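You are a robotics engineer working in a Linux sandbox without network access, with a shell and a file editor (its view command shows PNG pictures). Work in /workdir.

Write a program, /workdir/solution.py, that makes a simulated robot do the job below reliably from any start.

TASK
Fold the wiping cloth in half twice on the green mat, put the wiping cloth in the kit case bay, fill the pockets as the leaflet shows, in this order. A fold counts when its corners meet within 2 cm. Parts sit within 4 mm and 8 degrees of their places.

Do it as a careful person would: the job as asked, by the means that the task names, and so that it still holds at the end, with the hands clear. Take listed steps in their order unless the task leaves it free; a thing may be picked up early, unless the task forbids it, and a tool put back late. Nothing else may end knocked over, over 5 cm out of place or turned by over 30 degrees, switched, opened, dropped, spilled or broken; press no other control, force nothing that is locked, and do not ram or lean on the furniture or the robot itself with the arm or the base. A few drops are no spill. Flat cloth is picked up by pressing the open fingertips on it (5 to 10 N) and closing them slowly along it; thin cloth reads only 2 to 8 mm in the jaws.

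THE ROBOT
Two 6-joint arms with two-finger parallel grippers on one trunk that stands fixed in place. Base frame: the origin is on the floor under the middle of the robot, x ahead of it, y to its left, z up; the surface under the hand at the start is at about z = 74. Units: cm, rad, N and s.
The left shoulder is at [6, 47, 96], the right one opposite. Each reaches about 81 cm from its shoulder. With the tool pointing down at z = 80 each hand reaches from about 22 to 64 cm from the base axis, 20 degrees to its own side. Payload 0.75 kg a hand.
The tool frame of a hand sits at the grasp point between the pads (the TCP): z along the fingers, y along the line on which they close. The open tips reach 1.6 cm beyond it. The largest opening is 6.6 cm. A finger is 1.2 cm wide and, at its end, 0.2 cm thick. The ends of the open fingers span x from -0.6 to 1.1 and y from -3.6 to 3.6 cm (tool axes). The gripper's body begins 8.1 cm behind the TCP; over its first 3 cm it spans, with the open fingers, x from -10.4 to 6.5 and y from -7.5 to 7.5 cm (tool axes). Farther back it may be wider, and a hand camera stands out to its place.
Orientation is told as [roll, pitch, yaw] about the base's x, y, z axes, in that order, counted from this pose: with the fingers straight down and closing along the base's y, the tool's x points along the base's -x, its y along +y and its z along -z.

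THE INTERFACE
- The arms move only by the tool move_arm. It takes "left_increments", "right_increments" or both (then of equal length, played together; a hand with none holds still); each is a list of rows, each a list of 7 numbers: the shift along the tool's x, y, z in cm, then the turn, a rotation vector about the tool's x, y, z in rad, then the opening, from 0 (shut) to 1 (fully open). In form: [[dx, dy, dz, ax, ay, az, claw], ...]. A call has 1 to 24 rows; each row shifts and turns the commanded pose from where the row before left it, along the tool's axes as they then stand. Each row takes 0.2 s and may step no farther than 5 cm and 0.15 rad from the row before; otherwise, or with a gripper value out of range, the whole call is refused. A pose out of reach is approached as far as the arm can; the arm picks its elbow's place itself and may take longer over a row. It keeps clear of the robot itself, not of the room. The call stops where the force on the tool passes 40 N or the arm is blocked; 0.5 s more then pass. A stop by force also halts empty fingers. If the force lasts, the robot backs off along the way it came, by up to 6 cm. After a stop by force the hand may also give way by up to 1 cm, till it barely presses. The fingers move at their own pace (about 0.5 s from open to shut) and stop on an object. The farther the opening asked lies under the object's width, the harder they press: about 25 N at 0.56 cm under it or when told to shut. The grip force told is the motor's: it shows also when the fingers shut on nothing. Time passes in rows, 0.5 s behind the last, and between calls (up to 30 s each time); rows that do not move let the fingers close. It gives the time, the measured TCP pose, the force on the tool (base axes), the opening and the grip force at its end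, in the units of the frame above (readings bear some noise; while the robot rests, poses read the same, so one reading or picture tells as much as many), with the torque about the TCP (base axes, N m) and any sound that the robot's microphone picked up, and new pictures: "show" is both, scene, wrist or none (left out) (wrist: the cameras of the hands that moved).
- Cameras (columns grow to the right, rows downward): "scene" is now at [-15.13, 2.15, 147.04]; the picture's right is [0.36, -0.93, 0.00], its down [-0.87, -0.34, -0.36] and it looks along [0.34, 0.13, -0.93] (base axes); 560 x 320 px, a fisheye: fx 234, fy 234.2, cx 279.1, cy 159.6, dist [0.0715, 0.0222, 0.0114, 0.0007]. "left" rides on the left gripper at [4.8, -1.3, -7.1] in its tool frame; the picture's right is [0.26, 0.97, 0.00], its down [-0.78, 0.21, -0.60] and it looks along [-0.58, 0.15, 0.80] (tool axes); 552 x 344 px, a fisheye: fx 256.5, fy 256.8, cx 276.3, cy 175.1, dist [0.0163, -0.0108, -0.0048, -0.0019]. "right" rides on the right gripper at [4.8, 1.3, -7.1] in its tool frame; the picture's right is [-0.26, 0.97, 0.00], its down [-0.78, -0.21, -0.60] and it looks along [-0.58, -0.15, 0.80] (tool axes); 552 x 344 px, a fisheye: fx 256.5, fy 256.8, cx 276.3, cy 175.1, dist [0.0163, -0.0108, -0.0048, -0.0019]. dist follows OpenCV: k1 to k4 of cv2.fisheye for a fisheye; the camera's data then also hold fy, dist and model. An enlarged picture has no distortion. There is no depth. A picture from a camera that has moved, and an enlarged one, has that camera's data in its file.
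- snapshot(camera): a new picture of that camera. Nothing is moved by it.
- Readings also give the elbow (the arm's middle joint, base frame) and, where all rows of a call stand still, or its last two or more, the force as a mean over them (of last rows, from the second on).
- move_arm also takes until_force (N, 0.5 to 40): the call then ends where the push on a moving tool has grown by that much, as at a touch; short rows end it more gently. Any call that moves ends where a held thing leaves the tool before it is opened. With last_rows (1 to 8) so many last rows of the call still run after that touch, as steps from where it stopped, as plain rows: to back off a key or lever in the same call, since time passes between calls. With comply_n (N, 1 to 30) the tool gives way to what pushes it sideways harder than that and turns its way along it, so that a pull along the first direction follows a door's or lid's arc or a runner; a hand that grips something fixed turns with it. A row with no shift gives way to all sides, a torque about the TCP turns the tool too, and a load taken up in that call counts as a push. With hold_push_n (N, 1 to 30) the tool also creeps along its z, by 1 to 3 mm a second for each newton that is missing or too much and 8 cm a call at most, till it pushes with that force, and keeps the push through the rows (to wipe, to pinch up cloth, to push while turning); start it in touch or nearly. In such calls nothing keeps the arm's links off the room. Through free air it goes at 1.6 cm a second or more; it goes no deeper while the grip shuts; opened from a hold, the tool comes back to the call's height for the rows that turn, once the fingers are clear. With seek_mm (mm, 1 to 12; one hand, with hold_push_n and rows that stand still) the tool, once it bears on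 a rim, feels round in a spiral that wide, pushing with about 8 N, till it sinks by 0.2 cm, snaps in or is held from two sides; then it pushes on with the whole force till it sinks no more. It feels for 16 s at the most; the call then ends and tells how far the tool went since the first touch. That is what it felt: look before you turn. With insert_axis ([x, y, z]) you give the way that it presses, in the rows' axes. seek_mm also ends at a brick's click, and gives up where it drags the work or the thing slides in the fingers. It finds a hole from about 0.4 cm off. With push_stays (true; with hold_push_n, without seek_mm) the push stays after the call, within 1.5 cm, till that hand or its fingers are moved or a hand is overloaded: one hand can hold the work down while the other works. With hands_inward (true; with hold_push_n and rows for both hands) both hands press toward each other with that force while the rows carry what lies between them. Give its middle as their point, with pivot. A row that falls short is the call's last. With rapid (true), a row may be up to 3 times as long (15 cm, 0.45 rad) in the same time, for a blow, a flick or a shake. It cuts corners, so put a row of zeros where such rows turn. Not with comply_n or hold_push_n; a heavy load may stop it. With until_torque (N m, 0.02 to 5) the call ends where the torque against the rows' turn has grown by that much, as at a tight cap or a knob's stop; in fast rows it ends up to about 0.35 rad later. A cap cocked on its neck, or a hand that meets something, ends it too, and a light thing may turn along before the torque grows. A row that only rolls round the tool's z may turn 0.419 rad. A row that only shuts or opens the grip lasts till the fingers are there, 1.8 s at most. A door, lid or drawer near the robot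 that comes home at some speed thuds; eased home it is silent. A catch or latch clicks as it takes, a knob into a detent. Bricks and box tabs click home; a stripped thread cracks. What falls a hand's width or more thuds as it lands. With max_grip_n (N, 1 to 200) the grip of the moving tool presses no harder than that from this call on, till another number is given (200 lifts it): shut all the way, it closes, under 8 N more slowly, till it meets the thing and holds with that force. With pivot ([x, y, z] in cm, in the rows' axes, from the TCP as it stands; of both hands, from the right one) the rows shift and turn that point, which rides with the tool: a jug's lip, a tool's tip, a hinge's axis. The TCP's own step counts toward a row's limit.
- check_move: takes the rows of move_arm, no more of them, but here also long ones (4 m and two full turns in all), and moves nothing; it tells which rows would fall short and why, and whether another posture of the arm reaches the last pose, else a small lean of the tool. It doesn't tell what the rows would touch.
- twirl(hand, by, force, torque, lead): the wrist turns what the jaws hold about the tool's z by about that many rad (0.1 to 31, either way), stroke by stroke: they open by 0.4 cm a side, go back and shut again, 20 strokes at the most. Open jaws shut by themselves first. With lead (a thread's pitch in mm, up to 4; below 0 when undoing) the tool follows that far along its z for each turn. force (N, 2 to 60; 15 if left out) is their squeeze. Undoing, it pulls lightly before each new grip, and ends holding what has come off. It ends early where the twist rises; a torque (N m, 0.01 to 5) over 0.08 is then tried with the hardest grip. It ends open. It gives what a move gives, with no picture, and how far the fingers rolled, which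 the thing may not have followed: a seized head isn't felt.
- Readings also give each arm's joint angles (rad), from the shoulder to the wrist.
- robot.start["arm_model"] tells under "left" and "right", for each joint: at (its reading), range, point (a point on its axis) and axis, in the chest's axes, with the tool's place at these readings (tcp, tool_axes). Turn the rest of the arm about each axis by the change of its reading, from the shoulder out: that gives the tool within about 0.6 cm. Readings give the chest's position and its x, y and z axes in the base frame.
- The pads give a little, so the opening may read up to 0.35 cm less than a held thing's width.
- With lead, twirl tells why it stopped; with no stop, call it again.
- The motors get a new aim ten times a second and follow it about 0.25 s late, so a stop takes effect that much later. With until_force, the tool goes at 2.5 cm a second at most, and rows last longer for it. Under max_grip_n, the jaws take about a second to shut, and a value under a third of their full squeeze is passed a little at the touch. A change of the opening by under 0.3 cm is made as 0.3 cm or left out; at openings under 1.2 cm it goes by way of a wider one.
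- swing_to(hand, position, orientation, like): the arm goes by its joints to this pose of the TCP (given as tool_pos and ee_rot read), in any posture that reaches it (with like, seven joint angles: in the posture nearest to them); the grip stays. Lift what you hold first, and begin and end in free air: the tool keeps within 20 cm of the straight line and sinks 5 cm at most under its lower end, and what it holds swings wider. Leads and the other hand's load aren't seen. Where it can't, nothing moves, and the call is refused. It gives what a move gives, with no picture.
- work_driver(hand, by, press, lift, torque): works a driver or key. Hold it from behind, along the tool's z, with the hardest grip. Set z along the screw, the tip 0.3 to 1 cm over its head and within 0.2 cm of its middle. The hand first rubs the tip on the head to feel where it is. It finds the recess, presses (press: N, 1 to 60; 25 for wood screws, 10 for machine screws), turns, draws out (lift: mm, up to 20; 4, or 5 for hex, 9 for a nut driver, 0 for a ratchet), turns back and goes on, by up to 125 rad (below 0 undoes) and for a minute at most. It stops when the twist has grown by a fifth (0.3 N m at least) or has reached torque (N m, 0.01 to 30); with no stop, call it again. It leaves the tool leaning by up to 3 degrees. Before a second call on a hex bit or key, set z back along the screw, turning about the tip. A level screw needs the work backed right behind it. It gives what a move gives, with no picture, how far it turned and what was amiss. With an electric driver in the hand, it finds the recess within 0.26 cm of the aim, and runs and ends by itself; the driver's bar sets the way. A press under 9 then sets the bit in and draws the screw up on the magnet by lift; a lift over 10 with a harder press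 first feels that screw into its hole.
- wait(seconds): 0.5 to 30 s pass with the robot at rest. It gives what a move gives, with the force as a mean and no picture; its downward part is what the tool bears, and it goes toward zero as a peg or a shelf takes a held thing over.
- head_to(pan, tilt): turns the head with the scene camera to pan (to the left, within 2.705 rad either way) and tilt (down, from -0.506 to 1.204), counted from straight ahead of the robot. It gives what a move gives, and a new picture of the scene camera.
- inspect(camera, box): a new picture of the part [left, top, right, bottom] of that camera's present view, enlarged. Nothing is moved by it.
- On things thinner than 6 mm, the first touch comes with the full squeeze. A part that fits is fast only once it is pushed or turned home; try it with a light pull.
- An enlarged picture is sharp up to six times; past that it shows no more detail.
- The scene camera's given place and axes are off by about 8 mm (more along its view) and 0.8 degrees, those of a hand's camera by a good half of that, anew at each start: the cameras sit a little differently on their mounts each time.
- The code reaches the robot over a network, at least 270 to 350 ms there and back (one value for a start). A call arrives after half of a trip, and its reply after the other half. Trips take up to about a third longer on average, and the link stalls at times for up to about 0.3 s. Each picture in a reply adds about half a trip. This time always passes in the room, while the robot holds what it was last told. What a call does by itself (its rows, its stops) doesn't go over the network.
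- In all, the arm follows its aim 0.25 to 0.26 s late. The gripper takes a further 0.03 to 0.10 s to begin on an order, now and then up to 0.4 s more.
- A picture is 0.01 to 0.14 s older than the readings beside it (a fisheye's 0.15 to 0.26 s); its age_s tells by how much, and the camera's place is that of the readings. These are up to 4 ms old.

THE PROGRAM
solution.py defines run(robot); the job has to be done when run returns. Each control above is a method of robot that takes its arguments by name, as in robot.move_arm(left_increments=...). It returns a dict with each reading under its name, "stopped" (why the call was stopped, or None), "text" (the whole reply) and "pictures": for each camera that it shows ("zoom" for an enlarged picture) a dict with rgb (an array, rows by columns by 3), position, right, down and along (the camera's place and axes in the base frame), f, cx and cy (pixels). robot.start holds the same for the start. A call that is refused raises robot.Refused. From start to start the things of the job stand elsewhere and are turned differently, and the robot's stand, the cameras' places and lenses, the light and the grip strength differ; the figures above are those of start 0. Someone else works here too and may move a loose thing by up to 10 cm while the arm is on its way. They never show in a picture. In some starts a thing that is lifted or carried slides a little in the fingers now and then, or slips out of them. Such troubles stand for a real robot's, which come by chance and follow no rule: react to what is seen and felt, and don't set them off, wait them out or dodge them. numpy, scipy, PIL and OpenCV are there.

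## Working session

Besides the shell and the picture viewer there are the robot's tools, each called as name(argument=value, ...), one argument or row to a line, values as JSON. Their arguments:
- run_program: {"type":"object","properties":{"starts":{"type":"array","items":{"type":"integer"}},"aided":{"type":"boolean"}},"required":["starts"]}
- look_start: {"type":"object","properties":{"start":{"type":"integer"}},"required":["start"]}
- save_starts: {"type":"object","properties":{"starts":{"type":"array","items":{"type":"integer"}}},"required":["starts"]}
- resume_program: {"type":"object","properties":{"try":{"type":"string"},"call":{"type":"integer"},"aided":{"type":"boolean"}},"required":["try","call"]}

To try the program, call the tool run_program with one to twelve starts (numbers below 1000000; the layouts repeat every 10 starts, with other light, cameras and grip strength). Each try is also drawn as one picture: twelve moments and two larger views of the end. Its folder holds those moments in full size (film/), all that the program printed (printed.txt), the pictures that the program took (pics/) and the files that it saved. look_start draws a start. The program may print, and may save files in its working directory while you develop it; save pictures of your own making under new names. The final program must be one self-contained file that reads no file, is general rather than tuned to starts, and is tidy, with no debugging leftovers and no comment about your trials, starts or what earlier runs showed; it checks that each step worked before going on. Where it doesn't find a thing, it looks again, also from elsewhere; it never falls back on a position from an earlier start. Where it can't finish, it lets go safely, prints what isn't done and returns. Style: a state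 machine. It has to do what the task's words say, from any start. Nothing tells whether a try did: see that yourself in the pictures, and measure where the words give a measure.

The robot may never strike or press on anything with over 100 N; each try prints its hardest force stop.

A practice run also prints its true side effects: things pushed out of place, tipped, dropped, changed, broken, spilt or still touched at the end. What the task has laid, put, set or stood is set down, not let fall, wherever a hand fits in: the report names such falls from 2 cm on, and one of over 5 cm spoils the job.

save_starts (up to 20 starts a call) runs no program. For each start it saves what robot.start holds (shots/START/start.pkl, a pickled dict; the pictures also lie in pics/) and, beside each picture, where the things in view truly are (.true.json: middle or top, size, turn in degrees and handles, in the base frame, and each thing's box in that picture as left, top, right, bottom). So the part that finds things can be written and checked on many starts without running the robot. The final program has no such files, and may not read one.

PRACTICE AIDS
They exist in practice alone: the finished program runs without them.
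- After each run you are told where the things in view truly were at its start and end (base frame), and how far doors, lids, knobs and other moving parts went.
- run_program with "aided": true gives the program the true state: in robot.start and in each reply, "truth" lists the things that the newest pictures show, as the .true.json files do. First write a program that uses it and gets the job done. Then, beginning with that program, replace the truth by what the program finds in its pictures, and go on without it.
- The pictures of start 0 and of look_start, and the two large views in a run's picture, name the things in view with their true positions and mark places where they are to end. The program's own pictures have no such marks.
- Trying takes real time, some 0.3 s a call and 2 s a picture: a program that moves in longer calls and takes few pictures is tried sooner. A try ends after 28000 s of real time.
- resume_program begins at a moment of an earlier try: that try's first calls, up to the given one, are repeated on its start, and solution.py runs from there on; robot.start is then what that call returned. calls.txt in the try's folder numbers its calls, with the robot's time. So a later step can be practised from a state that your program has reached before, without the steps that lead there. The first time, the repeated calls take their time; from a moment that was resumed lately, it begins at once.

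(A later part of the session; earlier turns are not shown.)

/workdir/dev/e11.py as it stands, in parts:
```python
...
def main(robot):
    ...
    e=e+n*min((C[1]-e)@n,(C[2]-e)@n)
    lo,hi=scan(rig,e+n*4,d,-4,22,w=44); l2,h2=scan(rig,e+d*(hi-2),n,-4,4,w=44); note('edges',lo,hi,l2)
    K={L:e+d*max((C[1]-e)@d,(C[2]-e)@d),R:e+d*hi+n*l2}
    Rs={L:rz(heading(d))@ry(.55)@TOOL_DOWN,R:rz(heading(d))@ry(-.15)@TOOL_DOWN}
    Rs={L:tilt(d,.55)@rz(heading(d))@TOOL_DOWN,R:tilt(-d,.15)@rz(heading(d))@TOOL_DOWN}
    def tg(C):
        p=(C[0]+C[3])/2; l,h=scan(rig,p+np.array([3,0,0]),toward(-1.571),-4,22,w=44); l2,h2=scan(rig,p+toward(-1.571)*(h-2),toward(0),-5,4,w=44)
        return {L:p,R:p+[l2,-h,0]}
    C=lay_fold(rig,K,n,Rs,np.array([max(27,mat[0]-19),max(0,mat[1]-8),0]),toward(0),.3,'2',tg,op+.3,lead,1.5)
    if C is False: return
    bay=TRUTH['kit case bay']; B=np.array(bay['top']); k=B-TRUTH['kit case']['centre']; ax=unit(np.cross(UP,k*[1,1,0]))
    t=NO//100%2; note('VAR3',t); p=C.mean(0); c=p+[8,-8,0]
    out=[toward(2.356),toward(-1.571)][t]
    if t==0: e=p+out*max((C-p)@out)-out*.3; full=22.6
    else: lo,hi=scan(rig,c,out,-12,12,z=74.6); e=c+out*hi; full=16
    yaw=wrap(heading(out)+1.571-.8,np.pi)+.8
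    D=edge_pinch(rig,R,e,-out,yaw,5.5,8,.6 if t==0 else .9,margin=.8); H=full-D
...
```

```bash
cd /workdir; cat src/10_geom.py src/20_arm.py
```

```text
import copy
from collections import namedtuple

import cv2
import numpy as np
from scipy import ndimage
from scipy.optimize import least_squares
from scipy.spatial.transform import Rotation

# Lengths are in cm and angles in rad. The work frame is the base frame with the table top at TABLE.
TABLE = 74.0
MAT_SIDE = 44.0
UP = np.array([0.0, 0.0, 1.0])
TOOL_DOWN = np.diag([-1.0, 1.0, -1.0])
FULL_GAP = 6.6
TIP = 1.6


class Trouble(Exception):
    """A step cannot be done."""


# ---------------------------------------------------------------- geometry

Pose = namedtuple("Pose", "p R")


def turn(vector):
    return Rotation.from_rotvec(vector).as_matrix()


def turn_of(matrix):
    return Rotation.from_matrix(matrix).as_rotvec()


def ry(angle):
    c, s = np.cos(angle), np.sin(angle)
    return np.array([[c, 0, s], [0, 1, 0], [-s, 0, c]])


def rz(angle):
    c, s = np.cos(angle), np.sin(angle)
    return np.array([[c, -s, 0], [s, c, 0], [0, 0, 1]])


def norm(vector):
    return np.linalg.norm(vector, axis=-1)


def unit(vector):
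    return np.asarray(vector, float) / (norm(vector)[..., None] + 1e-12)


def at(point, z):
    """The point at another height."""
    return np.array([point[0], point[1], z], float)


def heading(vector):
    return np.arctan2(vector[1], vector[0])


def toward(angle):
    return np.array([np.cos(angle), np.sin(angle), 0.0])


def wrap(angle, period=2 * np.pi):
    return (angle + period / 2) % period - period / 2


class View:
    """A picture with its camera, fisheye or pinhole."""

    def __init__(self, picture):
        self.rgb = np.asarray(picture["rgb"], np.float32)
        u, _, v = np.linalg.svd(np.array([picture["right"], picture["down"], picture["along"]], float).T)
        self.told = self.pose = Pose(np.array(picture["position"], float), u @ v)
        self.focal = np.array([picture["f"], picture.get("fy", picture["f"])], float)
        self.centre = np.array([picture["cx"], picture["cy"]], float)
        self.dist = picture.get("dist")

    def placed(self, pose):
        other = copy.copy(self)
        other.pose = pose
        return other

    def stretch(self, angle):
        square, k = angle * angle, self.dist
        return 1 + square * (k[0] + square * (k[1] + square * (k[2] + square * k[3])))

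    def project(self, points):
        d = (np.asarray(points, float) - self.pose.p) @ self.pose.R
        if self.dist is None:
            return self.centre + self.focal * d[..., :2] / np.maximum(d[..., 2:], 1e-3)
        radius = np.hypot(d[..., 0], d[..., 1]) + 1e-12
        angle = np.minimum(np.arctan2(radius, d[..., 2]), 1.45)
        return self.centre + self.focal * d[..., :2] * (angle * self.stretch(angle) / radius)[..., None]

    def ray(self, pixels):
        m = (np.asarray(pixels, float) - self.centre) / self.focal
        if self.dist is None:
            d = np.concatenate([m, np.ones_like(m[..., :1])], -1)
        else:
            angle = bent = norm(m) + 1e-12
            for _ in range(12):
                angle = bent / self.stretch(np.minimum(angle, 1.45))
            d = np.concatenate([m * (np.sin(angle) / bent)[..., None], np.cos(angle)[..., None]], -1)
        return unit(d) @ self.pose.R.T

    def hit(self, pixels, z):
        """Where the rays of these pixels meet the level z."""
        d = self.ray(pixels)
        return self.pose.p + d * (z - self.pose.p[2]) / np.minimum(d[..., 2:], -1e-3)


def sample(image, pixels, outside=0.0):
    return ndimage.map_coordinates(image, [pixels[..., 1], pixels[..., 0]], order=1, cval=outside)


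# ---------------------------------------------------------------- arms

class Arm:
    """Kinematics of one arm, and the error between its readings and its true pose."""

    UPPER, FORE, HAND = np.array([6.0, 0.0, 30.0]), 30.0, 19.97
    # Spread of the error: camera shift and turn on its mount, then the six joints' offsets.
    SPREAD = np.array([0.5] * 3 + [0.008] * 3 + [0.02] * 3 + [0.04] * 3)

    def __init__(self, name, start):
        self.name = name
        self.side = 1 if name == "left" else -1
        self.shoulder = np.array([6.0, 47.0 * self.side, 96.0])
        self.error = np.zeros(12)
        self.rise = 0.0
        self.update(start)
        self.aim = self.read.R
        self.opening = FULL_GAP if self.gap > FULL_GAP - 0.3 else self.gap
        self.whole = View(start["pictures"][name])
        camera = self.whole.told
        self.mount = Pose(self.read.R.T @ (camera.p - self.read.p), self.read.R.T @ camera.R)

    def update(self, reply):
        value = lambda key: np.array(reply[f"{self.name}_{key}"], float)
        self.read = Pose(value("tool_pos"), Rotation.from_euler("xyz", value("ee_rot")).as_matrix() @ TOOL_DOWN)
        self.gap, self.squeeze = float(value("finger_gap")), float(value("grip_force"))
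        self.force, self.torque = value("force"), value("torque")
        self.angles = value("joint angles")

    def forward(self, q):
        upper = rz(q[0]) @ ry(q[1])
        fore = upper @ ry(q[2])
        tool = fore @ rz(q[3]) @ ry(q[4]) @ rz(q[5])
        return Pose(self.shoulder + upper @ self.UPPER + fore[:, 2] * self.FORE + tool[:, 2] * self.HAND, tool)

    def inverse(self, pose):
        wrist = pose.p - pose.R[:, 2] * self.HAND - self.shoulder
        upper, offset = norm(self.UPPER), np.arctan2(self.UPPER[0], self.UPPER[2])
        bend = np.arccos(np.clip((wrist @ wrist - upper ** 2 - self.FORE ** 2) / (2 * upper * self.FORE), -1, 1))
        lean = np.arctan2(norm(wrist[:2]), wrist[2]) - np.arctan2(self.FORE * np.sin(bend),
                                                                  upper + self.FORE * np.cos(bend))
        m = (rz(heading(wrist)) @ ry(lean + bend)).T @ pose.R
        return np.array([heading(wrist), lean - offset, bend + offset, np.arctan2(m[1, 2], m[0, 2]),
                         np.arccos(np.clip(m[2, 2], -1, 1)), np.arctan2(m[2, 1], -m[2, 0])])

    def true_of(self, read):
        pose = self.forward(self.inverse(read) + self.error[6:])
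        return Pose(pose.p + UP * self.rise, pose.R)

    def reading_of(self, pose):
        """The reading that the arm gives when it truly is at this pose."""
        read = pose
        for _ in range(3):
            true, model = self.true_of(read), self.forward(self.inverse(read))
            read = Pose(pose.p - true.p + model.p, pose.R @ true.R.T @ model.R)
        return read

    @property
    def pose(self):
        return self.true_of(self.read)

    def tool_in(self, view):
        """The true pose of the tool when its camera took this view."""
        R = view.told.R @ self.mount.R.T
        return self.true_of(Pose(view.told.p - R @ self.mount.p, R))

    def camera_at(self, tool):
        return Pose(tool.p + tool.R @ (self.mount.p + self.error[:3]), tool.R @ turn(self.error[3:6]) @ self.mount.R)

    def bearing(self, point):
        return heading(point - self.shoulder)

    def lean_for(self, point, reach=58.5):
        """The least outward lean of the tool with which the point is in easy reach."""
        lean = np.arange(0, 1.3, 0.01)
        span = np.hypot(norm((point - self.shoulder)[:2]) - self.HAND * np.sin(lean),
                        point[2] + self.HAND * np.cos(lean) - self.shoulder[2])
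        return lean[np.argmin(np.maximum(span, reach))]

    def upright(self, point, yaw, lean=None):
        """The pose at this point with the tool turned by yaw and pointing down as nearly as it can."""
        point = np.asarray(point, float)
        lean = self.lean_for(point) if lean is None else lean
        return Pose(point, turn(np.cross(toward(self.bearing(point)), UP) * lean) @ rz(yaw) @ TOOL_DOWN)


class Rig:
    """The robot: moves in the work frame and corrected pictures."""

    def __init__(self, robot):
        self.robot = robot
        self.left, self.right = self.arms = [Arm(name, robot.start) for name in ("left", "right")]
        self.scene_error = np.zeros(6)
        self.scene = View(robot.start["pictures"]["scene"])
        self.stopped = None

    def call(self, name, **arguments):
        reply = getattr(self.robot, name)(**arguments)
        if "left_tool_pos" in reply:
            for arm in self.arms:
                arm.update(reply)
        return reply

    def play(self, rows, **options):
        """Runs rows that are given in the base frame as (shift, turn, opening). True if all of them ran."""
        count = max(len(each) for each in rows.values())
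        for first in range(0, count, 24):
            increments, aims = {}, {}
            for arm, each in rows.items():
                each = each + [(np.zeros(3), np.zeros(3), each[-1][2])] * (count - len(each))
                R, out = arm.aim, []
                for shift, spin, opening in each[first:first + 24]:
                    out.append([float(v) for v in (*(R.T @ shift), *(R.T @ spin), opening / FULL_GAP)])
                    R = turn(spin) @ R
                increments[arm.name + "_increments"], aims[arm] = out, (R, opening)
            reply = self.call("move_arm", **increments, **options)
            short = "out of reach" in reply["text"]
            self.stopped = reply["stopped"] or ("out of reach" if short else None)
            for arm, (R, opening) in aims.items():
                arm.aim, arm.opening = arm.read.R if self.stopped else R, opening
            if self.stopped:
                return False
        return True

    def move(self, paths, step=4.0, still=0, opening=None, **options):
        """Takes each arm through its poses, in step, starting from where it is measured to be."""
        rows = {arm: [] for arm in paths}
        last = {arm: arm.read for arm in paths}
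        gaps = {arm: arm.opening if opening is None else opening for arm in paths}
        for index in range(max(len(path) for path in paths.values())):
            legs = {}
            for arm, path in paths.items():
                goal = arm.reading_of(path[min(index, len(path) - 1)])
                legs[arm], last[arm] = (goal.p - last[arm].p, turn_of(goal.R @ last[arm].R.T)), goal
            count = int(max(max(norm(shift) / step, norm(spin) / 0.14) for shift, spin in legs.values())) + 1
            for arm, (shift, spin) in legs.items():
                rows[arm] += [(shift / count, spin / count, gaps[arm])] * count
        for arm in paths:
            rows[arm] += [(np.zeros(3), np.zeros(3), gaps[arm])] * still
        return self.play(rows, **options)

    def settle(self, goals, tolerance=0.15, tries=3):
        """Corrects the arms until they rest at their goals."""
        for _ in range(tries):
            off = {arm: [goal] for arm, goal in goals.items()
                   if norm(goal.p - arm.pose.p) > tolerance
                   or norm(turn_of(goal.R @ arm.pose.R.T)) > tolerance / 15}
            if not off or not self.move(off, still=2):
                break

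    def grip(self, arms, openings, **options):
        """Steps the fingers through these openings while the arms stand still."""
        return self.play({arm: [(np.zeros(3), np.zeros(3), gap) for gap in openings] for arm in arms}, **options)

    def corrected(self, view, arm=None):
        if arm:
            return view.placed(arm.camera_at(arm.tool_in(view)))
        p, R = view.told
        return view.placed(Pose(p + R @ self.scene_error[:3], R @ turn(self.scene_error[3:])))

    def snapshot(self, arm=None):
        name = arm.name if arm else "scene"
        return self.corrected(View(self.call("snapshot", camera=name)["pictures"][name]), arm)

    def aim_head(self, pan, tilt):
        self.scene = View(self.call("head_to", pan=pan, tilt=tilt)["pictures"]["scene"])

    def zoom(self, points, arm=None):
        """An enlarged picture of these points, from the scene camera or from an arm's."""
        whole = arm.whole.placed(arm.camera_at(arm.pose)) if arm else self.corrected(self.scene)
        pixels = whole.project(points)
        size = np.array(whole.rgb.shape[1::-1]) - 1
        low = np.clip(pixels.min(0), 0, size - 40)
        high = np.clip(pixels.max(0), low + 40, size)
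        reply = self.call("inspect", camera=arm.name if arm else "scene", box=[int(v) for v in (*low, *high)])
        return self.corrected(View(reply["pictures"]["zoom"]), arm)
```

```bash
cd /workdir; cat src/30_mat.py; cat dev/spy.py dev/build.sh dev/sum.sh dev/dry.py; cat /tmp/k.py
```

```text
# ---------------------------------------------------------------- colours and edges

def shares(view):
    """Red, green and blue as shares of each pixel's brightness."""
    return np.moveaxis(view.rgb / (view.rgb.sum(-1, keepdims=True) + 30), -1, 0)


def greenness(view):
    red, green, _ = shares(view)
    return 3 * (green - red)


def yellow_mask(view):
    red, green, blue = shares(view)
    return (green - blue > 0.17) & (red - green > -0.02) & (red - green < 0.16)


def blue_mask(view):
    red, green, blue = shares(view)
    return (blue - green > 0.08) & (blue - red > 0.15)


def largest(mask):
    labels, count = ndimage.label(mask)
    return labels == 1 + np.argmax(np.bincount(labels.ravel())[1:]) if count else mask


def pixels_of(mask):
    return np.argwhere(mask)[:, ::-1].astype(float)


def polygon_edges(corners, count):
    """Points along the sides of a level, anticlockwise polygon, with the sides' directions."""
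    corners = np.asarray(corners, float)
    sides = np.roll(corners, -1, 0) - corners
    steps = (np.arange(count) + 0.5) / count
    points = corners[:, None] + sides[:, None] * steps[None, :, None]
    return points.reshape(-1, 3), np.repeat(unit(sides), count, 0)


def rectangle(centre, yaw, length, width):
    signs = np.array([[-1, -1, 0], [1, -1, 0], [1, 1, 0], [-1, 1, 0]]) / 2
    return centre + (signs * [length, width, 0]) @ rz(yaw).T


def level_grid(centre, yaw, length, width, step):
    """A level grid of points round the centre."""
    along, across = np.meshgrid(np.arange(-length / 2, length / 2, step), np.arange(-width / 2, width / 2, step),
                                indexing="ij")
    return centre + along[..., None] * toward(yaw) + across[..., None] * toward(yaw + np.pi / 2)


def trace_edges(view, image, hidden, points, tangents, reach, least):
    """Looks across a model outline for the steepest inward rise of the image.

    Returns the edge pixels, their inward normals and which of them were found."""
    pixels = view.project(points)
    normals = unit(view.project(points + 0.05 * tangents) - pixels)[:, ::-1] * [1, -1]
    inward = view.project(points + 0.05 * np.cross(UP, tangents)) - pixels
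    normals *= np.sign((inward * normals).sum(1))[:, None]
    offsets = np.arange(-reach - 2, reach + 2.1, 0.5)
    grid = pixels[:, None] + normals[:, None] * offsets[None, :, None]
    slope = 2 * ndimage.gaussian_filter1d(sample(image, grid), 2, axis=1, order=1)
    slope[ndimage.maximum_filter1d(sample(hidden.astype(np.float32), grid, 1.0), 11, axis=1) > 0] = 0
    best = np.clip(slope.argmax(1), 1, len(offsets) - 2)
    before, peak, after = (slope[np.arange(len(points)), best + k] for k in (-1, 0, 1))
    ahead = unit(points - view.pose.p) @ view.pose.R[:, 2] > 0.3
    found = ahead & (peak > least) & (before > 0) & (after > 0) & (peak >= np.maximum(before, after))
    offset = offsets[best] + 0.25 * (before - after) / np.minimum(before - 2 * peak + after, -1e-9)
    return pixels + normals * offset[:, None], normals, found


# ---------------------------------------------------------------- the mat, and calibration on it

def mat_outline(mat):
    return polygon_edges(rectangle(at(mat, TABLE), mat[2], MAT_SIDE, MAT_SIDE), 50)


def mat_layers(view):
    """The image in which the mat's edge rises, and the mask of what may cover that edge."""
    return greenness(view), (view.rgb.max(-1) < 55) | yellow_mask(view) | blue_mask(view)


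def find_mat(view):
    """The mat's middle and turn, roughly, or None."""
    green = ((greenness(view) > 0.3) & ~blue_mask(view)).astype(np.float32)
    covered = np.maximum(green, yellow_mask(view))
    best, mat = 0.8, None
    for yaw in np.radians(np.arange(-44, 45, 2)):
        points = level_grid(np.array([46.0, 0.0, TABLE]), yaw, 90, 100, 0.5)
        score = cv2.blur(sample(covered, view.project(points)), (int(2 * MAT_SIDE),) * 2)
        if score.max() > best:
            best, mat = score.max(), np.r_[points.reshape(-1, 3)[score.argmax(), :2], yaw]
    return mat


def fit_to_mat(views, place, spread, reaches):
    """Fits unknowns so that the mat's outline falls on its edges in all the views.

    place(unknowns) gives the mat and the views' poses. Returns the unknowns and the share of edges that agree."""
    layers = [mat_layers(view) for view in views]
    unknowns = np.zeros(len(spread))
    for reach in reaches:
        mat, poses = place(unknowns)
        traces = [trace_edges(view.placed(pose), *layer, *mat_outline(mat), reach, 0.05)
                  for view, pose, layer in zip(views, poses, layers)]

        def misses(scaled):
            mat, poses = place(scaled * spread)
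            points = mat_outline(mat)[0]
            return np.concatenate([((view.placed(pose).project(points[found]) - edges[found]) * normals[found]).sum(1)
                                   for view, pose, (edges, normals, found) in zip(views, poses, traces)])

        scale = max(0.7, reach / 6)
        soften = lambda miss: np.sign(miss) * scale * np.sqrt(np.log1p((miss / scale) ** 2))
        unknowns = spread * least_squares(lambda scaled: np.r_[soften(misses(scaled)), 2 * scaled],
                                          unknowns / spread, max_nfev=12).x
    miss = misses(unknowns / spread)
    return unknowns, (abs(miss) < 1.5).sum() / (len(views) * len(mat_outline(mat)[0]))


def calibrate_arms(rig, mat, views):
    """Finds the arms' errors and the mat's true place from (arm, view) pairs of the mat."""
    def place(unknowns):
        for k, arm in enumerate(rig.arms):
            arm.error, arm.rise = unknowns[4 + 12 * k:16 + 12 * k], unknowns[3]
        return mat + unknowns[:3], [arm.camera_at(arm.tool_in(view)) for arm, view in views]

    spread = np.r_[2.0, 2.0, 0.03, 0.25, Arm.SPREAD, Arm.SPREAD]
    unknowns, agreement = fit_to_mat([view for _, view in views], place, spread, (30, 16, 8, 4, 3))
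    return place(unknowns)[0], agreement


def calibrate_scene(rig, mat, view):
    """Finds the scene camera's error from one view of the mat."""
    def place(unknowns):
        rig.scene_error = unknowns
        return mat, [rig.corrected(view).pose]

    unknowns, agreement = fit_to_mat([view], place, np.array([1.5] * 3 + [0.03] * 3), (24, 10, 4, 3))
    place(unknowns)
    return agreement


import os, pickle, time, traceback
np.set_printoptions(precision=2, suppress=True, linewidth=220)
_out = []
def note(*a):
    if not _out: _out.append(open('log.txt', 'w', buffering=1))
    print(*a, file=_out[0])
TRUTH = {}
NO = int(os.getcwd().split('start')[-1].split('_')[0]) if 'start' in os.getcwd() else 0
class Spy:
    def __init__(s, robot):
        s._r = robot; s.start = robot.start; s.Refused = robot.Refused; s.log = []; s._upd(robot.start); s.t0 = time.time()
        pickle.dump(robot.start, open('start.pkl', 'wb'))
    def _upd(s, r):
        for t in r.get('truth') or []: TRUTH[t['name']] = t
    def __getattr__(s, name):
        def f(**kw):
            t = time.time(); r = getattr(s._r, name)(**kw); s._upd(r)
            s.log.append(dict(n=len(s.log) + 1, name=name, kw=kw, wall=time.time() - t, r={k: v for k, v in r.items() if k != 'pictures'},
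                              pics={c: {a: b for a, b in p.items() if a != 'rgb'} for c, p in (r.get('pictures') or {}).items()}))
            if r.get('stopped') or 'out of reach' in r['text']:
                note('   !!', len(s.log), name, r.get('stopped'), [l for l in r['text'].split('\n') if 'out of reach' in l])
            return r
        return f
    def save(s): pickle.dump(s.log, open('log.pkl', 'wb'))
def state(rig, tag, arms=None):
    for a in arms or rig.arms:
        P = a.pose
        note(len(rig.robot.log), tag, a.name[0], P.p, 'tilt', np.degrees(P.R[:2, 2]).round(1), 'F', a.force, 'Tx %.2f' % (P.R.T @ a.torque)[0], 'gap', a.gap, a.squeeze)
def run(robot):
    spy = Spy(robot)
    try: main(spy)
    except Exception: note(traceback.format_exc()); print(traceback.format_exc()[-600:])
    finally: spy.save(); note('wall', time.time() - spy.t0)
#!/bin/bash
cd /workdir; cat src/[1-8]*.py dev/spy.py "$@" > solution.py; python3 -m py_compile solution.py && echo built
#!/bin/bash
# usage: sum.sh run pattern
for d in /workdir/runs/$1_*; do echo -n "== ${d##*start} "; grep -E "$2" $d/log.txt | sed -E 's/^[0-9]+ LIFT (.) .*gap/\1/; s/^[0-9]+ press (.) .*tilt/  \1 tilt/; s/array//g; s/np.float64//g; s/\[\[.*\]\] //; s/## [0-9]+ /| /; s/ +/ /g' | cut -c1-${3:-70} | tr '\n' ' '; echo; done
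"kinematic dry run of solution.py with a fake robot and a fake cloth"
import pickle,sys,os,numpy as np
os.makedirs('/tmp/dry',exist_ok=True); os.chdir('/tmp/dry')
G={}; exec(open('/workdir/solution.py').read(),G); globals().update(G)
def dry(no,hook):
    st=pickle.load(open('/workdir/shots/%d/start.pkl'%(no%10),'rb'))
    class F: start=st; log=[]
    rig=Rig(F()); bad=[]
    def play(rows,**o):
        for a,rs in rows.items():
            p,R=a.read
            for s,w,g in rs:
                p,R=p+s,turn(w)@R; m=margin(a,Pose(p,R))
                if m<.02: bad.append((a.name,len(F.log),p.round(0).tolist(),a.inverse(Pose(p,R)).round(1).tolist()))
            a.read=Pose(p,R); a.aim=R; a.opening=g; a.gap=max(g,.2)
        F.log.append(1); return True
    rig.play=play; return rig,bad
exec(open('/workdir/dev/dry.py').read())
import json,glob
for no in (0,1,3,5,9):
    T={t['name']:t for t in (lambda j:j if isinstance(j,list) else j['things'])(json.load(open(glob.glob('/workdir/shots/%d/pics/*scene*.true.json'%no)[0])))}
    rig,bad=dry(no,None); G['TRUTH'].update(T); G['Rig']=lambda r:rig; G['note']=lambda *a:None
    mat=np.array(T['green mat']['top']); G['survey']=lambda r:mat
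    d=toward(-.8); u=np.cross(UP,d); c=at([max(41,mat[0]-4.3),min(mat[1]+1,6)],74.1); e=np.array([max(27,mat[0]-19),max(0,mat[1]-8)+8,74.1])
    f1=np.array([c-d*8+u*16,c-d*8-u*16,c-d*8-u*16,c-d*8+u*16])
    G['cloth']=lambda rig,tag,*a:np.array(T['wiping cloth']['own_corners']) if tag=='start' else f1 if tag[-1]=='1' else np.array([e]*4)
    G['scan']=lambda rig,c,n,lo,hi,**k:(0,16) if hi==22 else (0,4) if hi==4 else (-8,8)
    for G['NO'] in (0,100):
        G['main'](None); seen=set()
        for b in bad:
            if b[:2] not in seen: print(no,G['NO'],b); seen.add(b[:2])
        bad.clear()
```

```bash
cd /workdir; sed -i "s/tg,op+.3,lead,1.5)/tg,op+.3,lead*.5,1.5)/" dev/e11.py; dev/build.sh dev/common.py dev/prim.py dev/e11.py; python3 /tmp/k.py
```

```text
built
```

run_program(
  starts=[600,614,625,637,704,715,723,731],
  aided=true,
)

```text
start 600: the program ran to its end; ended at 183 s after 86 calls; force stops 0; side effects: none; picture: runs/014_start600/film.png
truly, at the start (base frame, cm): wiping cloth middle [48.6, 9.9, 74.1], its own corners [[30.6, 25.3, 74.1], [33.3, -6.9, 74.1], [65.5, -4.9, 74.1], [62.9, 27.3, 74.1]], 100% lying open; green mat top [48.5, 10.0, 74.0], turned -90.0 degrees; kit case bay top [52.5, -25.8, 74.4], turned 86.0 degrees; kit case middle [46.6, -25.3, 76.0], turned 86.0 degrees; air duster can middle [72.6, 31.2, 78.8], turned -16.0 degrees; swab tube middle [32.3, 37.9, 78.2], turned -21.0 degrees; solvent bottle middle [58.7, 54.7, 78.2], turned -72.0 degrees; grease stick middle [49.1, 57.6, 77.7], turned 135.0 degrees; wipes box middle [37.7, 56.0, 76.9], turned -66.0 degrees; ferrule cleaner middle [59.5, 42.1, 78.0], turned 2.0 degrees; eye loupe middle [31.7, 58.3, 76.5], turned 137.0 degrees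; dust cap pot middle [51.2, 33.6, 76.5], turned 147.0 degrees; leaflet middle [77.6, -9.1, 87.3], turned -85.0 degrees
truly, at the end (base frame, cm): wiping cloth middle [56.4, -27.5, 76.1], its own corners [[55.5, -38.4, 74.5], [54.2, -15.0, 74.5], [52.5, -39.1, 75.4], [42.7, -23.4, 74.5]], 33% lying open; green mat top [48.5, 10.0, 74.0], turned -90.0 degrees; kit case bay top [52.4, -27.1, 74.4], turned 89.0 degrees; kit case middle [46.5, -26.9, 76.0], turned 89.0 degrees; air duster can middle [72.6, 31.2, 78.8], turned -16.0 degrees; swab tube middle [32.3, 37.9, 78.2], turned -21.0 degrees; solvent bottle middle [58.7, 54.7, 78.2], turned -72.0 degrees; grease stick middle [49.1, 57.6, 77.7], turned 135.0 degrees; wipes box middle [37.7, 56.0, 76.9], turned -66.0 degrees; ferrule cleaner middle [59.5, 42.1, 78.0], turned 2.0 degrees; eye loupe middle [31.7, 58.3, 76.5], turned 137.0 degrees; dust cap pot middle [51.2, 33.6, 76.5], turned 147.0 degrees; black coax jumper middle [34.1, -49.0, 74.3]; black coax plug middle [42.7, -51.4, 74.7], turned 85.0 degrees; black coax plug middle [42.7, -46.6, 74.7], turned 86.0 degrees; aerial board middle [40.0, -75.0, 76.1], turned -90.0 degrees

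start 614: the program ran to its end; ended at 98 s after 53 calls; force stops 0; side effects: kit cloth is still touched; picture: runs/014_start614/film.png
truly, at the start (base frame, cm): wiping cloth middle [47.5, 5.6, 74.1], its own corners [[28.6, 19.7, 74.1], [33.4, -12.2, 74.1], [65.4, -8.0, 74.4], [60.6, 23.9, 74.1]], 100% lying open; green mat top [43.5, 5.0, 74.0], turned -90.0 degrees; kit case bay top [45.4, -33.8, 74.4], turned 98.0 degrees; kit case middle [39.5, -34.6, 76.0], turned 98.0 degrees; air duster can middle [30.9, 41.7, 78.8], turned 116.0 degrees; swab tube middle [68.8, 23.4, 78.2], turned -51.0 degrees; solvent bottle middle [59.4, 37.6, 78.2], turned 132.0 degrees; grease stick middle [23.5, 36.2, 77.7], turned 58.0 degrees; wipes box middle [29.0, 33.7, 76.9], turned -107.0 degrees; ferrule cleaner middle [35.6, 28.7, 78.0], turned -95.0 degrees; eye loupe middle [44.8, 30.7, 76.5], turned 34.0 degrees; dust cap pot middle [52.9, 41.4, 76.5], turned 78.0 degrees
truly, at the end (base frame, cm): wiping cloth middle [39.2, 5.6, 74.6], its own corners [[45.7, 21.4, 75.1], [24.5, -0.6, 75.8], [21.9, 1.2, 75.6], [46.1, 22.2, 74.1]], 52% lying open; green mat top [43.5, 5.0, 74.0], turned -90.0 degrees; kit case bay top [45.3, -33.8, 74.4], turned 98.0 degrees; kit case middle [39.4, -34.6, 76.0], turned 98.0 degrees; air duster can middle [30.9, 41.7, 78.8], turned 116.0 degrees; swab tube middle [68.8, 23.4, 78.2], turned -51.0 degrees; solvent bottle middle [59.4, 37.6, 78.2], turned 132.0 degrees; grease stick middle [23.5, 36.2, 77.7], turned 58.0 degrees; wipes box middle [29.0, 33.7, 76.9], turned -107.0 degrees; ferrule cleaner middle [35.6, 28.7, 78.0], turned -95.0 degrees; eye loupe middle [44.8, 30.7, 76.5], turned 34.0 degrees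; dust cap pot middle [52.9, 41.4, 76.5], turned 78.0 degrees; leaflet middle [63.9, -19.9, 87.3], turned -76.0 degrees

start 625: the program ran to its end; ended at 172 s after 86 calls; force stops 0; side effects: none; picture: runs/014_start625/film.png
truly, at the start (base frame, cm): wiping cloth middle [51.0, 3.8, 74.1], its own corners [[34.1, 20.3, 74.1], [34.7, -12.0, 74.1], [67.0, -12.0, 74.1], [66.4, 20.3, 74.1]], 100% lying open; green mat top [48.5, 0.0, 74.0], turned -90.0 degrees; kit case bay top [45.5, -30.7, 74.4], turned -175.0 degrees; kit case middle [46.0, -36.5, 76.0], turned -175.0 degrees; air duster can middle [63.5, 35.6, 78.8], turned 47.0 degrees; swab tube middle [46.2, 27.2, 78.2], turned -122.0 degrees; solvent bottle middle [68.9, 28.1, 78.2], turned 156.0 degrees; grease stick middle [70.5, 36.7, 77.7], turned -84.0 degrees; wipes box middle [50.7, 36.4, 76.9], turned 174.0 degrees; ferrule cleaner middle [32.7, 40.3, 78.0], turned -67.0 degrees; eye loupe middle [73.7, 21.3, 76.5], turned -116.0 degrees; dust cap pot middle [35.1, 29.7, 76.5], turned 148.0 degrees
truly, at the end (base frame, cm): wiping cloth middle [48.1, -33.9, 76.9], its own corners [[35.6, -25.8, 74.9], [45.3, -29.1, 74.5], [48.2, -29.0, 74.8], [45.5, -36.3, 74.5]], 18% lying open; green mat top [48.5, 0.0, 74.0], turned -90.0 degrees; kit case bay top [44.7, -30.0, 74.4], turned -174.0 degrees; kit case middle [45.3, -35.8, 76.0], turned -174.0 degrees; air duster can middle [63.5, 35.6, 78.8], turned 47.0 degrees; swab tube middle [46.2, 27.2, 78.2], turned -122.0 degrees; solvent bottle middle [68.9, 28.1, 78.2], turned 156.0 degrees; grease stick middle [70.5, 36.7, 77.7], turned -84.0 degrees; wipes box middle [50.7, 36.4, 76.9], turned 174.0 degrees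; ferrule cleaner middle [32.7, 40.3, 78.0], turned -67.0 degrees; eye loupe middle [73.7, 21.3, 76.5], turned -116.0 degrees; dust cap pot middle [35.1, 29.7, 76.5], turned 148.0 degrees; black coax jumper middle [34.1, -59.0, 74.3]; black coax plug middle [42.7, -56.6, 74.7], turned 86.0 degrees; black coax plug middle [42.7, -61.4, 74.7], turned 85.0 degrees; yellow coax plug middle [50.3, -56.6, 74.7], turned -93.0 degrees

start 637: the program ran to its end; ended at 96 s after 53 calls; force stops 0; side effects: kit cloth is still touched; picture: runs/014_start637/film.png
truly, at the start (base frame, cm): wiping cloth middle [43.6, 4.9, 74.1], its own corners [[25.6, 20.3, 74.1], [28.3, -11.9, 74.1], [60.5, -9.9, 74.1], [57.9, 22.3, 74.1]], 100% lying open; green mat top [43.5, 5.0, 74.0], turned -90.0 degrees; kit case bay top [32.6, -28.9, 74.4], turned -83.0 degrees; kit case middle [38.4, -28.1, 76.0], turned -83.0 degrees; air duster can middle [67.7, 31.7, 78.8], turned 178.0 degrees; swab tube middle [55.0, 39.2, 78.2], turned 94.0 degrees; solvent bottle middle [62.0, 41.6, 78.2], turned -97.0 degrees; grease stick middle [45.6, 43.5, 77.7], turned -135.0 degrees; wipes box middle [23.9, 32.2, 76.9], turned 119.0 degrees; ferrule cleaner middle [22.7, 38.9, 78.0], turned 66.0 degrees; eye loupe middle [36.2, 40.8, 76.5], turned 111.0 degrees; dust cap pot middle [40.4, 29.4, 76.5], turned 153.0 degrees; leaflet middle [71.1, -24.4, 87.3], turned -90.0 degrees
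truly, at the end (base frame, cm): wiping cloth middle [39.4, 7.4, 74.7], its own corners [[47.1, 22.7, 74.6], [25.3, -0.6, 74.4], [22.3, 2.4, 74.1], [45.2, 24.5, 74.1]], 51% lying open; green mat top [43.5, 5.0, 74.0], turned -90.0 degrees; kit case bay top [32.6, -28.9, 74.4], turned -83.0 degrees; kit case middle [38.4, -28.1, 76.0], turned -83.0 degrees; air duster can middle [67.7, 31.7, 78.8], turned 178.0 degrees; swab tube middle [55.0, 39.2, 78.2], turned 94.0 degrees; solvent bottle middle [62.0, 41.6, 78.2], turned -97.0 degrees; grease stick middle [45.6, 43.5, 77.7], turned -135.0 degrees; wipes box middle [23.9, 32.2, 76.9], turned 119.0 degrees; ferrule cleaner middle [22.7, 38.9, 78.0], turned 66.0 degrees; eye loupe middle [36.2, 40.8, 76.5], turned 111.0 degrees; dust cap pot middle [40.4, 29.4, 76.5], turned 153.0 degrees; leaflet middle [71.1, -24.4, 87.3], turned -90.0 degrees

start 704: the program ran to its end; ended at 99 s after 53 calls; force stops 0; side effects: kit cloth is still touched; picture: runs/014_start704/film.png
truly, at the start (base frame, cm): wiping cloth middle [47.5, 5.6, 74.1], its own corners [[28.6, 19.7, 74.1], [33.4, -12.2, 74.1], [65.4, -8.0, 74.4], [60.6, 23.9, 74.1]], 100% lying open; green mat top [43.5, 5.0, 74.0], turned -90.0 degrees; kit case bay top [45.4, -33.8, 74.4], turned 98.0 degrees; kit case middle [39.5, -34.6, 76.0], turned 98.0 degrees; air duster can middle [30.9, 41.7, 78.8], turned 116.0 degrees; swab tube middle [68.8, 23.4, 78.2], turned -51.0 degrees; solvent bottle middle [59.4, 37.6, 78.2], turned 132.0 degrees; grease stick middle [23.5, 36.2, 77.7], turned 58.0 degrees; wipes box middle [29.0, 33.7, 76.9], turned -107.0 degrees; ferrule cleaner middle [35.6, 28.7, 78.0], turned -95.0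 degrees; eye loupe middle [44.8, 30.7, 76.5], turned 34.0 degrees; dust cap pot middle [52.9, 41.4, 76.5], turned 78.0 degrees; leaflet middle [73.6, -22.4, 87.3], turned -92.0 degrees
truly, at the end (base frame, cm): wiping cloth middle [38.2, 6.0, 74.6], its own corners [[48.4, 19.6, 75.0], [23.1, 0.4, 74.6], [20.1, 4.3, 74.3], [48.2, 19.3, 74.1]], 51% lying open; green mat top [43.5, 5.0, 74.0], turned -90.0 degrees; kit case bay top [45.4, -33.8, 74.4], turned 98.0 degrees; kit case middle [39.5, -34.6, 76.0], turned 98.0 degrees; air duster can middle [30.9, 41.7, 78.8], turned 116.0 degrees; swab tube middle [68.8, 23.4, 78.2], turned -51.0 degrees; solvent bottle middle [59.4, 37.6, 78.2], turned 132.0 degrees; grease stick middle [23.5, 36.2, 77.7], turned 58.0 degrees; wipes box middle [29.0, 33.7, 76.9], turned -107.0 degrees; ferrule cleaner middle [35.6, 28.7, 78.0], turned -95.0 degrees; eye loupe middle [44.8, 30.7, 76.5], turned 34.0 degrees; dust cap pot middle [52.9, 41.4, 76.5], turned 78.0 degrees; leaflet middle [67.2, -20.9, 87.3], turned -79.0 degrees

start 715: the program ran to its end; ended at 164 s after 86 calls; force stops 0; side effects: none; picture: runs/014_start715/film.png
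truly, at the start (base frame, cm): wiping cloth middle [51.0, 3.8, 74.1], its own corners [[34.1, 20.3, 74.1], [34.7, -12.0, 74.1], [67.0, -12.1, 74.1], [66.5, 20.2, 74.1]], 100% lying open; green mat top [48.5, 0.0, 74.0], turned -90.0 degrees; kit case bay top [45.5, -30.7, 74.4], turned -175.0 degrees; kit case middle [46.0, -36.6, 76.0], turned -175.0 degrees; air duster can middle [63.5, 35.5, 78.8], turned 47.0 degrees; swab tube middle [46.2, 27.2, 78.2], turned -122.0 degrees; solvent bottle middle [68.9, 28.1, 78.2], turned 156.0 degrees; grease stick middle [70.5, 36.6, 77.7], turned -84.0 degrees; wipes box middle [50.7, 36.4, 76.9], turned 174.0 degrees; ferrule cleaner middle [32.8, 40.3, 78.0], turned -67.0 degrees; eye loupe middle [73.7, 21.3, 76.5], turned -116.0 degrees; dust cap pot middle [35.2, 29.7, 76.5], turned 148.0 degrees
truly, at the end (base frame, cm): wiping cloth middle [44.2, -31.1, 75.5], its own corners [[42.7, -33.6, 75.2], [40.5, -37.9, 76.7], [37.3, -38.2, 75.1], [39.5, -36.8, 74.7]], 25% lying open; green mat top [48.5, 0.0, 74.0], turned -90.0 degrees; kit case bay top [45.5, -30.7, 74.4], turned -175.0 degrees; kit case middle [46.0, -36.6, 76.0], turned -175.0 degrees; air duster can middle [63.5, 35.5, 78.8], turned 47.0 degrees; swab tube middle [46.2, 27.2, 78.2], turned -122.0 degrees; solvent bottle middle [68.9, 28.1, 78.2], turned 156.0 degrees; grease stick middle [70.5, 36.6, 77.7], turned -84.0 degrees; wipes box middle [50.7, 36.4, 76.9], turned 174.0 degrees; ferrule cleaner middle [32.8, 40.3, 78.0], turned -67.0 degrees; eye loupe middle [73.7, 21.3, 76.5], turned -116.0 degrees; dust cap pot middle [35.2, 29.7, 76.5], turned 148.0 degrees; black coax jumper middle [34.1, -59.0, 74.3]; black coax plug middle [42.7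, -56.6, 74.7], turned 86.0 degrees; black coax plug middle [42.7, -61.4, 74.7], turned 85.0 degrees; yellow coax plug middle [50.3, -56.6, 74.7], turned -93.0 degrees

start 723: the program ran to its end; ended at 47 s after 30 calls; force stops 0; side effects: kit cloth is still touched; picture: runs/014_start723/film.png
truly, at the start (base frame, cm): wiping cloth middle [39.8, 6.1, 74.1], its own corners [[24.3, 23.9, 74.1], [22.4, -8.4, 74.1], [54.5, -10.9, 74.1], [56.5, 21.3, 74.1]], 100% lying open; green mat top [43.5, 5.0, 74.0], turned -90.0 degrees; kit case bay top [40.2, -36.2, 74.4], turned -89.0 degrees; kit case middle [46.1, -36.2, 76.0], turned -89.0 degrees; air duster can middle [51.9, 37.9, 78.8], turned -20.0 degrees; swab tube middle [30.0, 34.2, 78.2], turned 108.0 degrees; solvent bottle middle [65.4, 30.3, 78.2], turned 106.0 degrees; grease stick middle [59.5, 32.1, 77.7], turned -95.0 degrees; wipes box middle [35.9, 50.6, 76.9], turned -119.0 degrees; ferrule cleaner middle [23.8, 36.1, 78.0], turned 35.0 degrees; eye loupe middle [42.4, 40.3, 76.5], turned 45.0 degrees; dust cap pot middle [68.0, 43.3, 76.5], turned 7.0 degrees
truly, at the end (base frame, cm): wiping cloth middle [39.4, 6.9, 74.3], its own corners [[27.2, 24.2, 76.4], [21.8, -7.1, 74.1], [54.0, -10.3, 74.1], [55.8, 22.0, 74.1]], 100% lying open; green mat top [43.5, 5.0, 74.0], turned -90.0 degrees; kit case bay top [40.2, -36.2, 74.4], turned -89.0 degrees; kit case middle [46.1, -36.2, 76.0], turned -89.0 degrees; air duster can middle [51.9, 37.9, 78.8], turned -20.0 degrees; swab tube middle [30.0, 34.2, 78.2], turned 108.0 degrees; solvent bottle middle [65.4, 30.3, 78.2], turned 106.0 degrees; grease stick middle [59.5, 32.1, 77.7], turned -95.0 degrees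; wipes box middle [35.9, 50.6, 76.9], turned -119.0 degrees; ferrule cleaner middle [23.8, 36.1, 78.0], turned 35.0 degrees; eye loupe middle [42.4, 40.3, 76.5], turned 45.0 degrees; dust cap pot middle [68.0, 43.3, 76.5], turned 7.0 degrees

start 731: the program ran to its end; ended at 165 s after 85 calls; force stops 0; side effects: none; picture: runs/014_start731/film.png
truly, at the start (base frame, cm): wiping cloth middle [48.6, -0.1, 74.1], its own corners [[30.6, 15.3, 74.1], [33.2, -16.9, 74.1], [65.5, -14.9, 74.1], [62.9, 17.3, 74.1]], 100% lying open; green mat top [48.5, 0.0, 74.0], turned -90.0 degrees; kit case bay top [41.4, -34.6, 74.4], turned -110.0 degrees; kit case middle [46.9, -36.6, 76.0], turned -110.0 degrees; air duster can middle [58.2, 45.7, 78.8], turned 67.0 degrees; swab tube middle [27.6, 26.1, 78.2], turned 11.0 degrees; solvent bottle middle [38.5, 38.1, 78.2], turned -166.0 degrees; grease stick middle [49.1, 36.4, 77.7], turned -159.0 degrees; wipes box middle [48.0, 29.0, 76.9], turned 17.0 degrees; ferrule cleaner middle [68.4, 27.1, 78.0], turned -70.0 degrees; eye loupe middle [55.3, 38.1, 76.5], turned -148.0 degrees; dust cap pot middle [63.0, 27.1, 76.5], turned -57.0 degrees
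truly, at the end (base frame, cm): wiping cloth middle [41.5, -34.0, 75.3], its own corners [[39.1, -31.1, 74.5], [39.6, -25.7, 75.5], [40.5, -24.0, 74.6], [37.0, -26.3, 74.6]], 26% lying open; green mat top [48.5, 0.0, 74.0], turned -90.0 degrees; kit case bay top [41.4, -34.6, 74.4], turned -110.0 degrees; kit case middle [46.9, -36.6, 76.0], turned -110.0 degrees; swab tube middle [27.6, 26.1, 78.2], turned 11.0 degrees; solvent bottle middle [38.5, 38.1, 78.2], turned -166.0 degrees; grease stick middle [49.1, 36.4, 77.7], turned -159.0 degrees; wipes box middle [48.0, 29.0, 76.9], turned 17.0 degrees; ferrule cleaner middle [68.4, 27.1, 78.0], turned -70.0 degrees; eye loupe middle [55.3, 38.1, 76.5], turned -148.0 degrees; dust cap pot middle [63.0, 27.1, 76.5], turned -57.0 degrees; black coax jumper middle [34.1, -59.0, 74.3]; black coax plug middle [42.7, -56.6, 74.7], turned 86.0 degrees; black coax plug middle [42.7, -61.4, 74.7], turned 85.0 degrees; yellow coax plug middle [50.3, -56.6, 74.7], turned -93.0 degrees; yellow coax plug middle [50.3, -61.4, 74.7], turned -91.0 degrees
```

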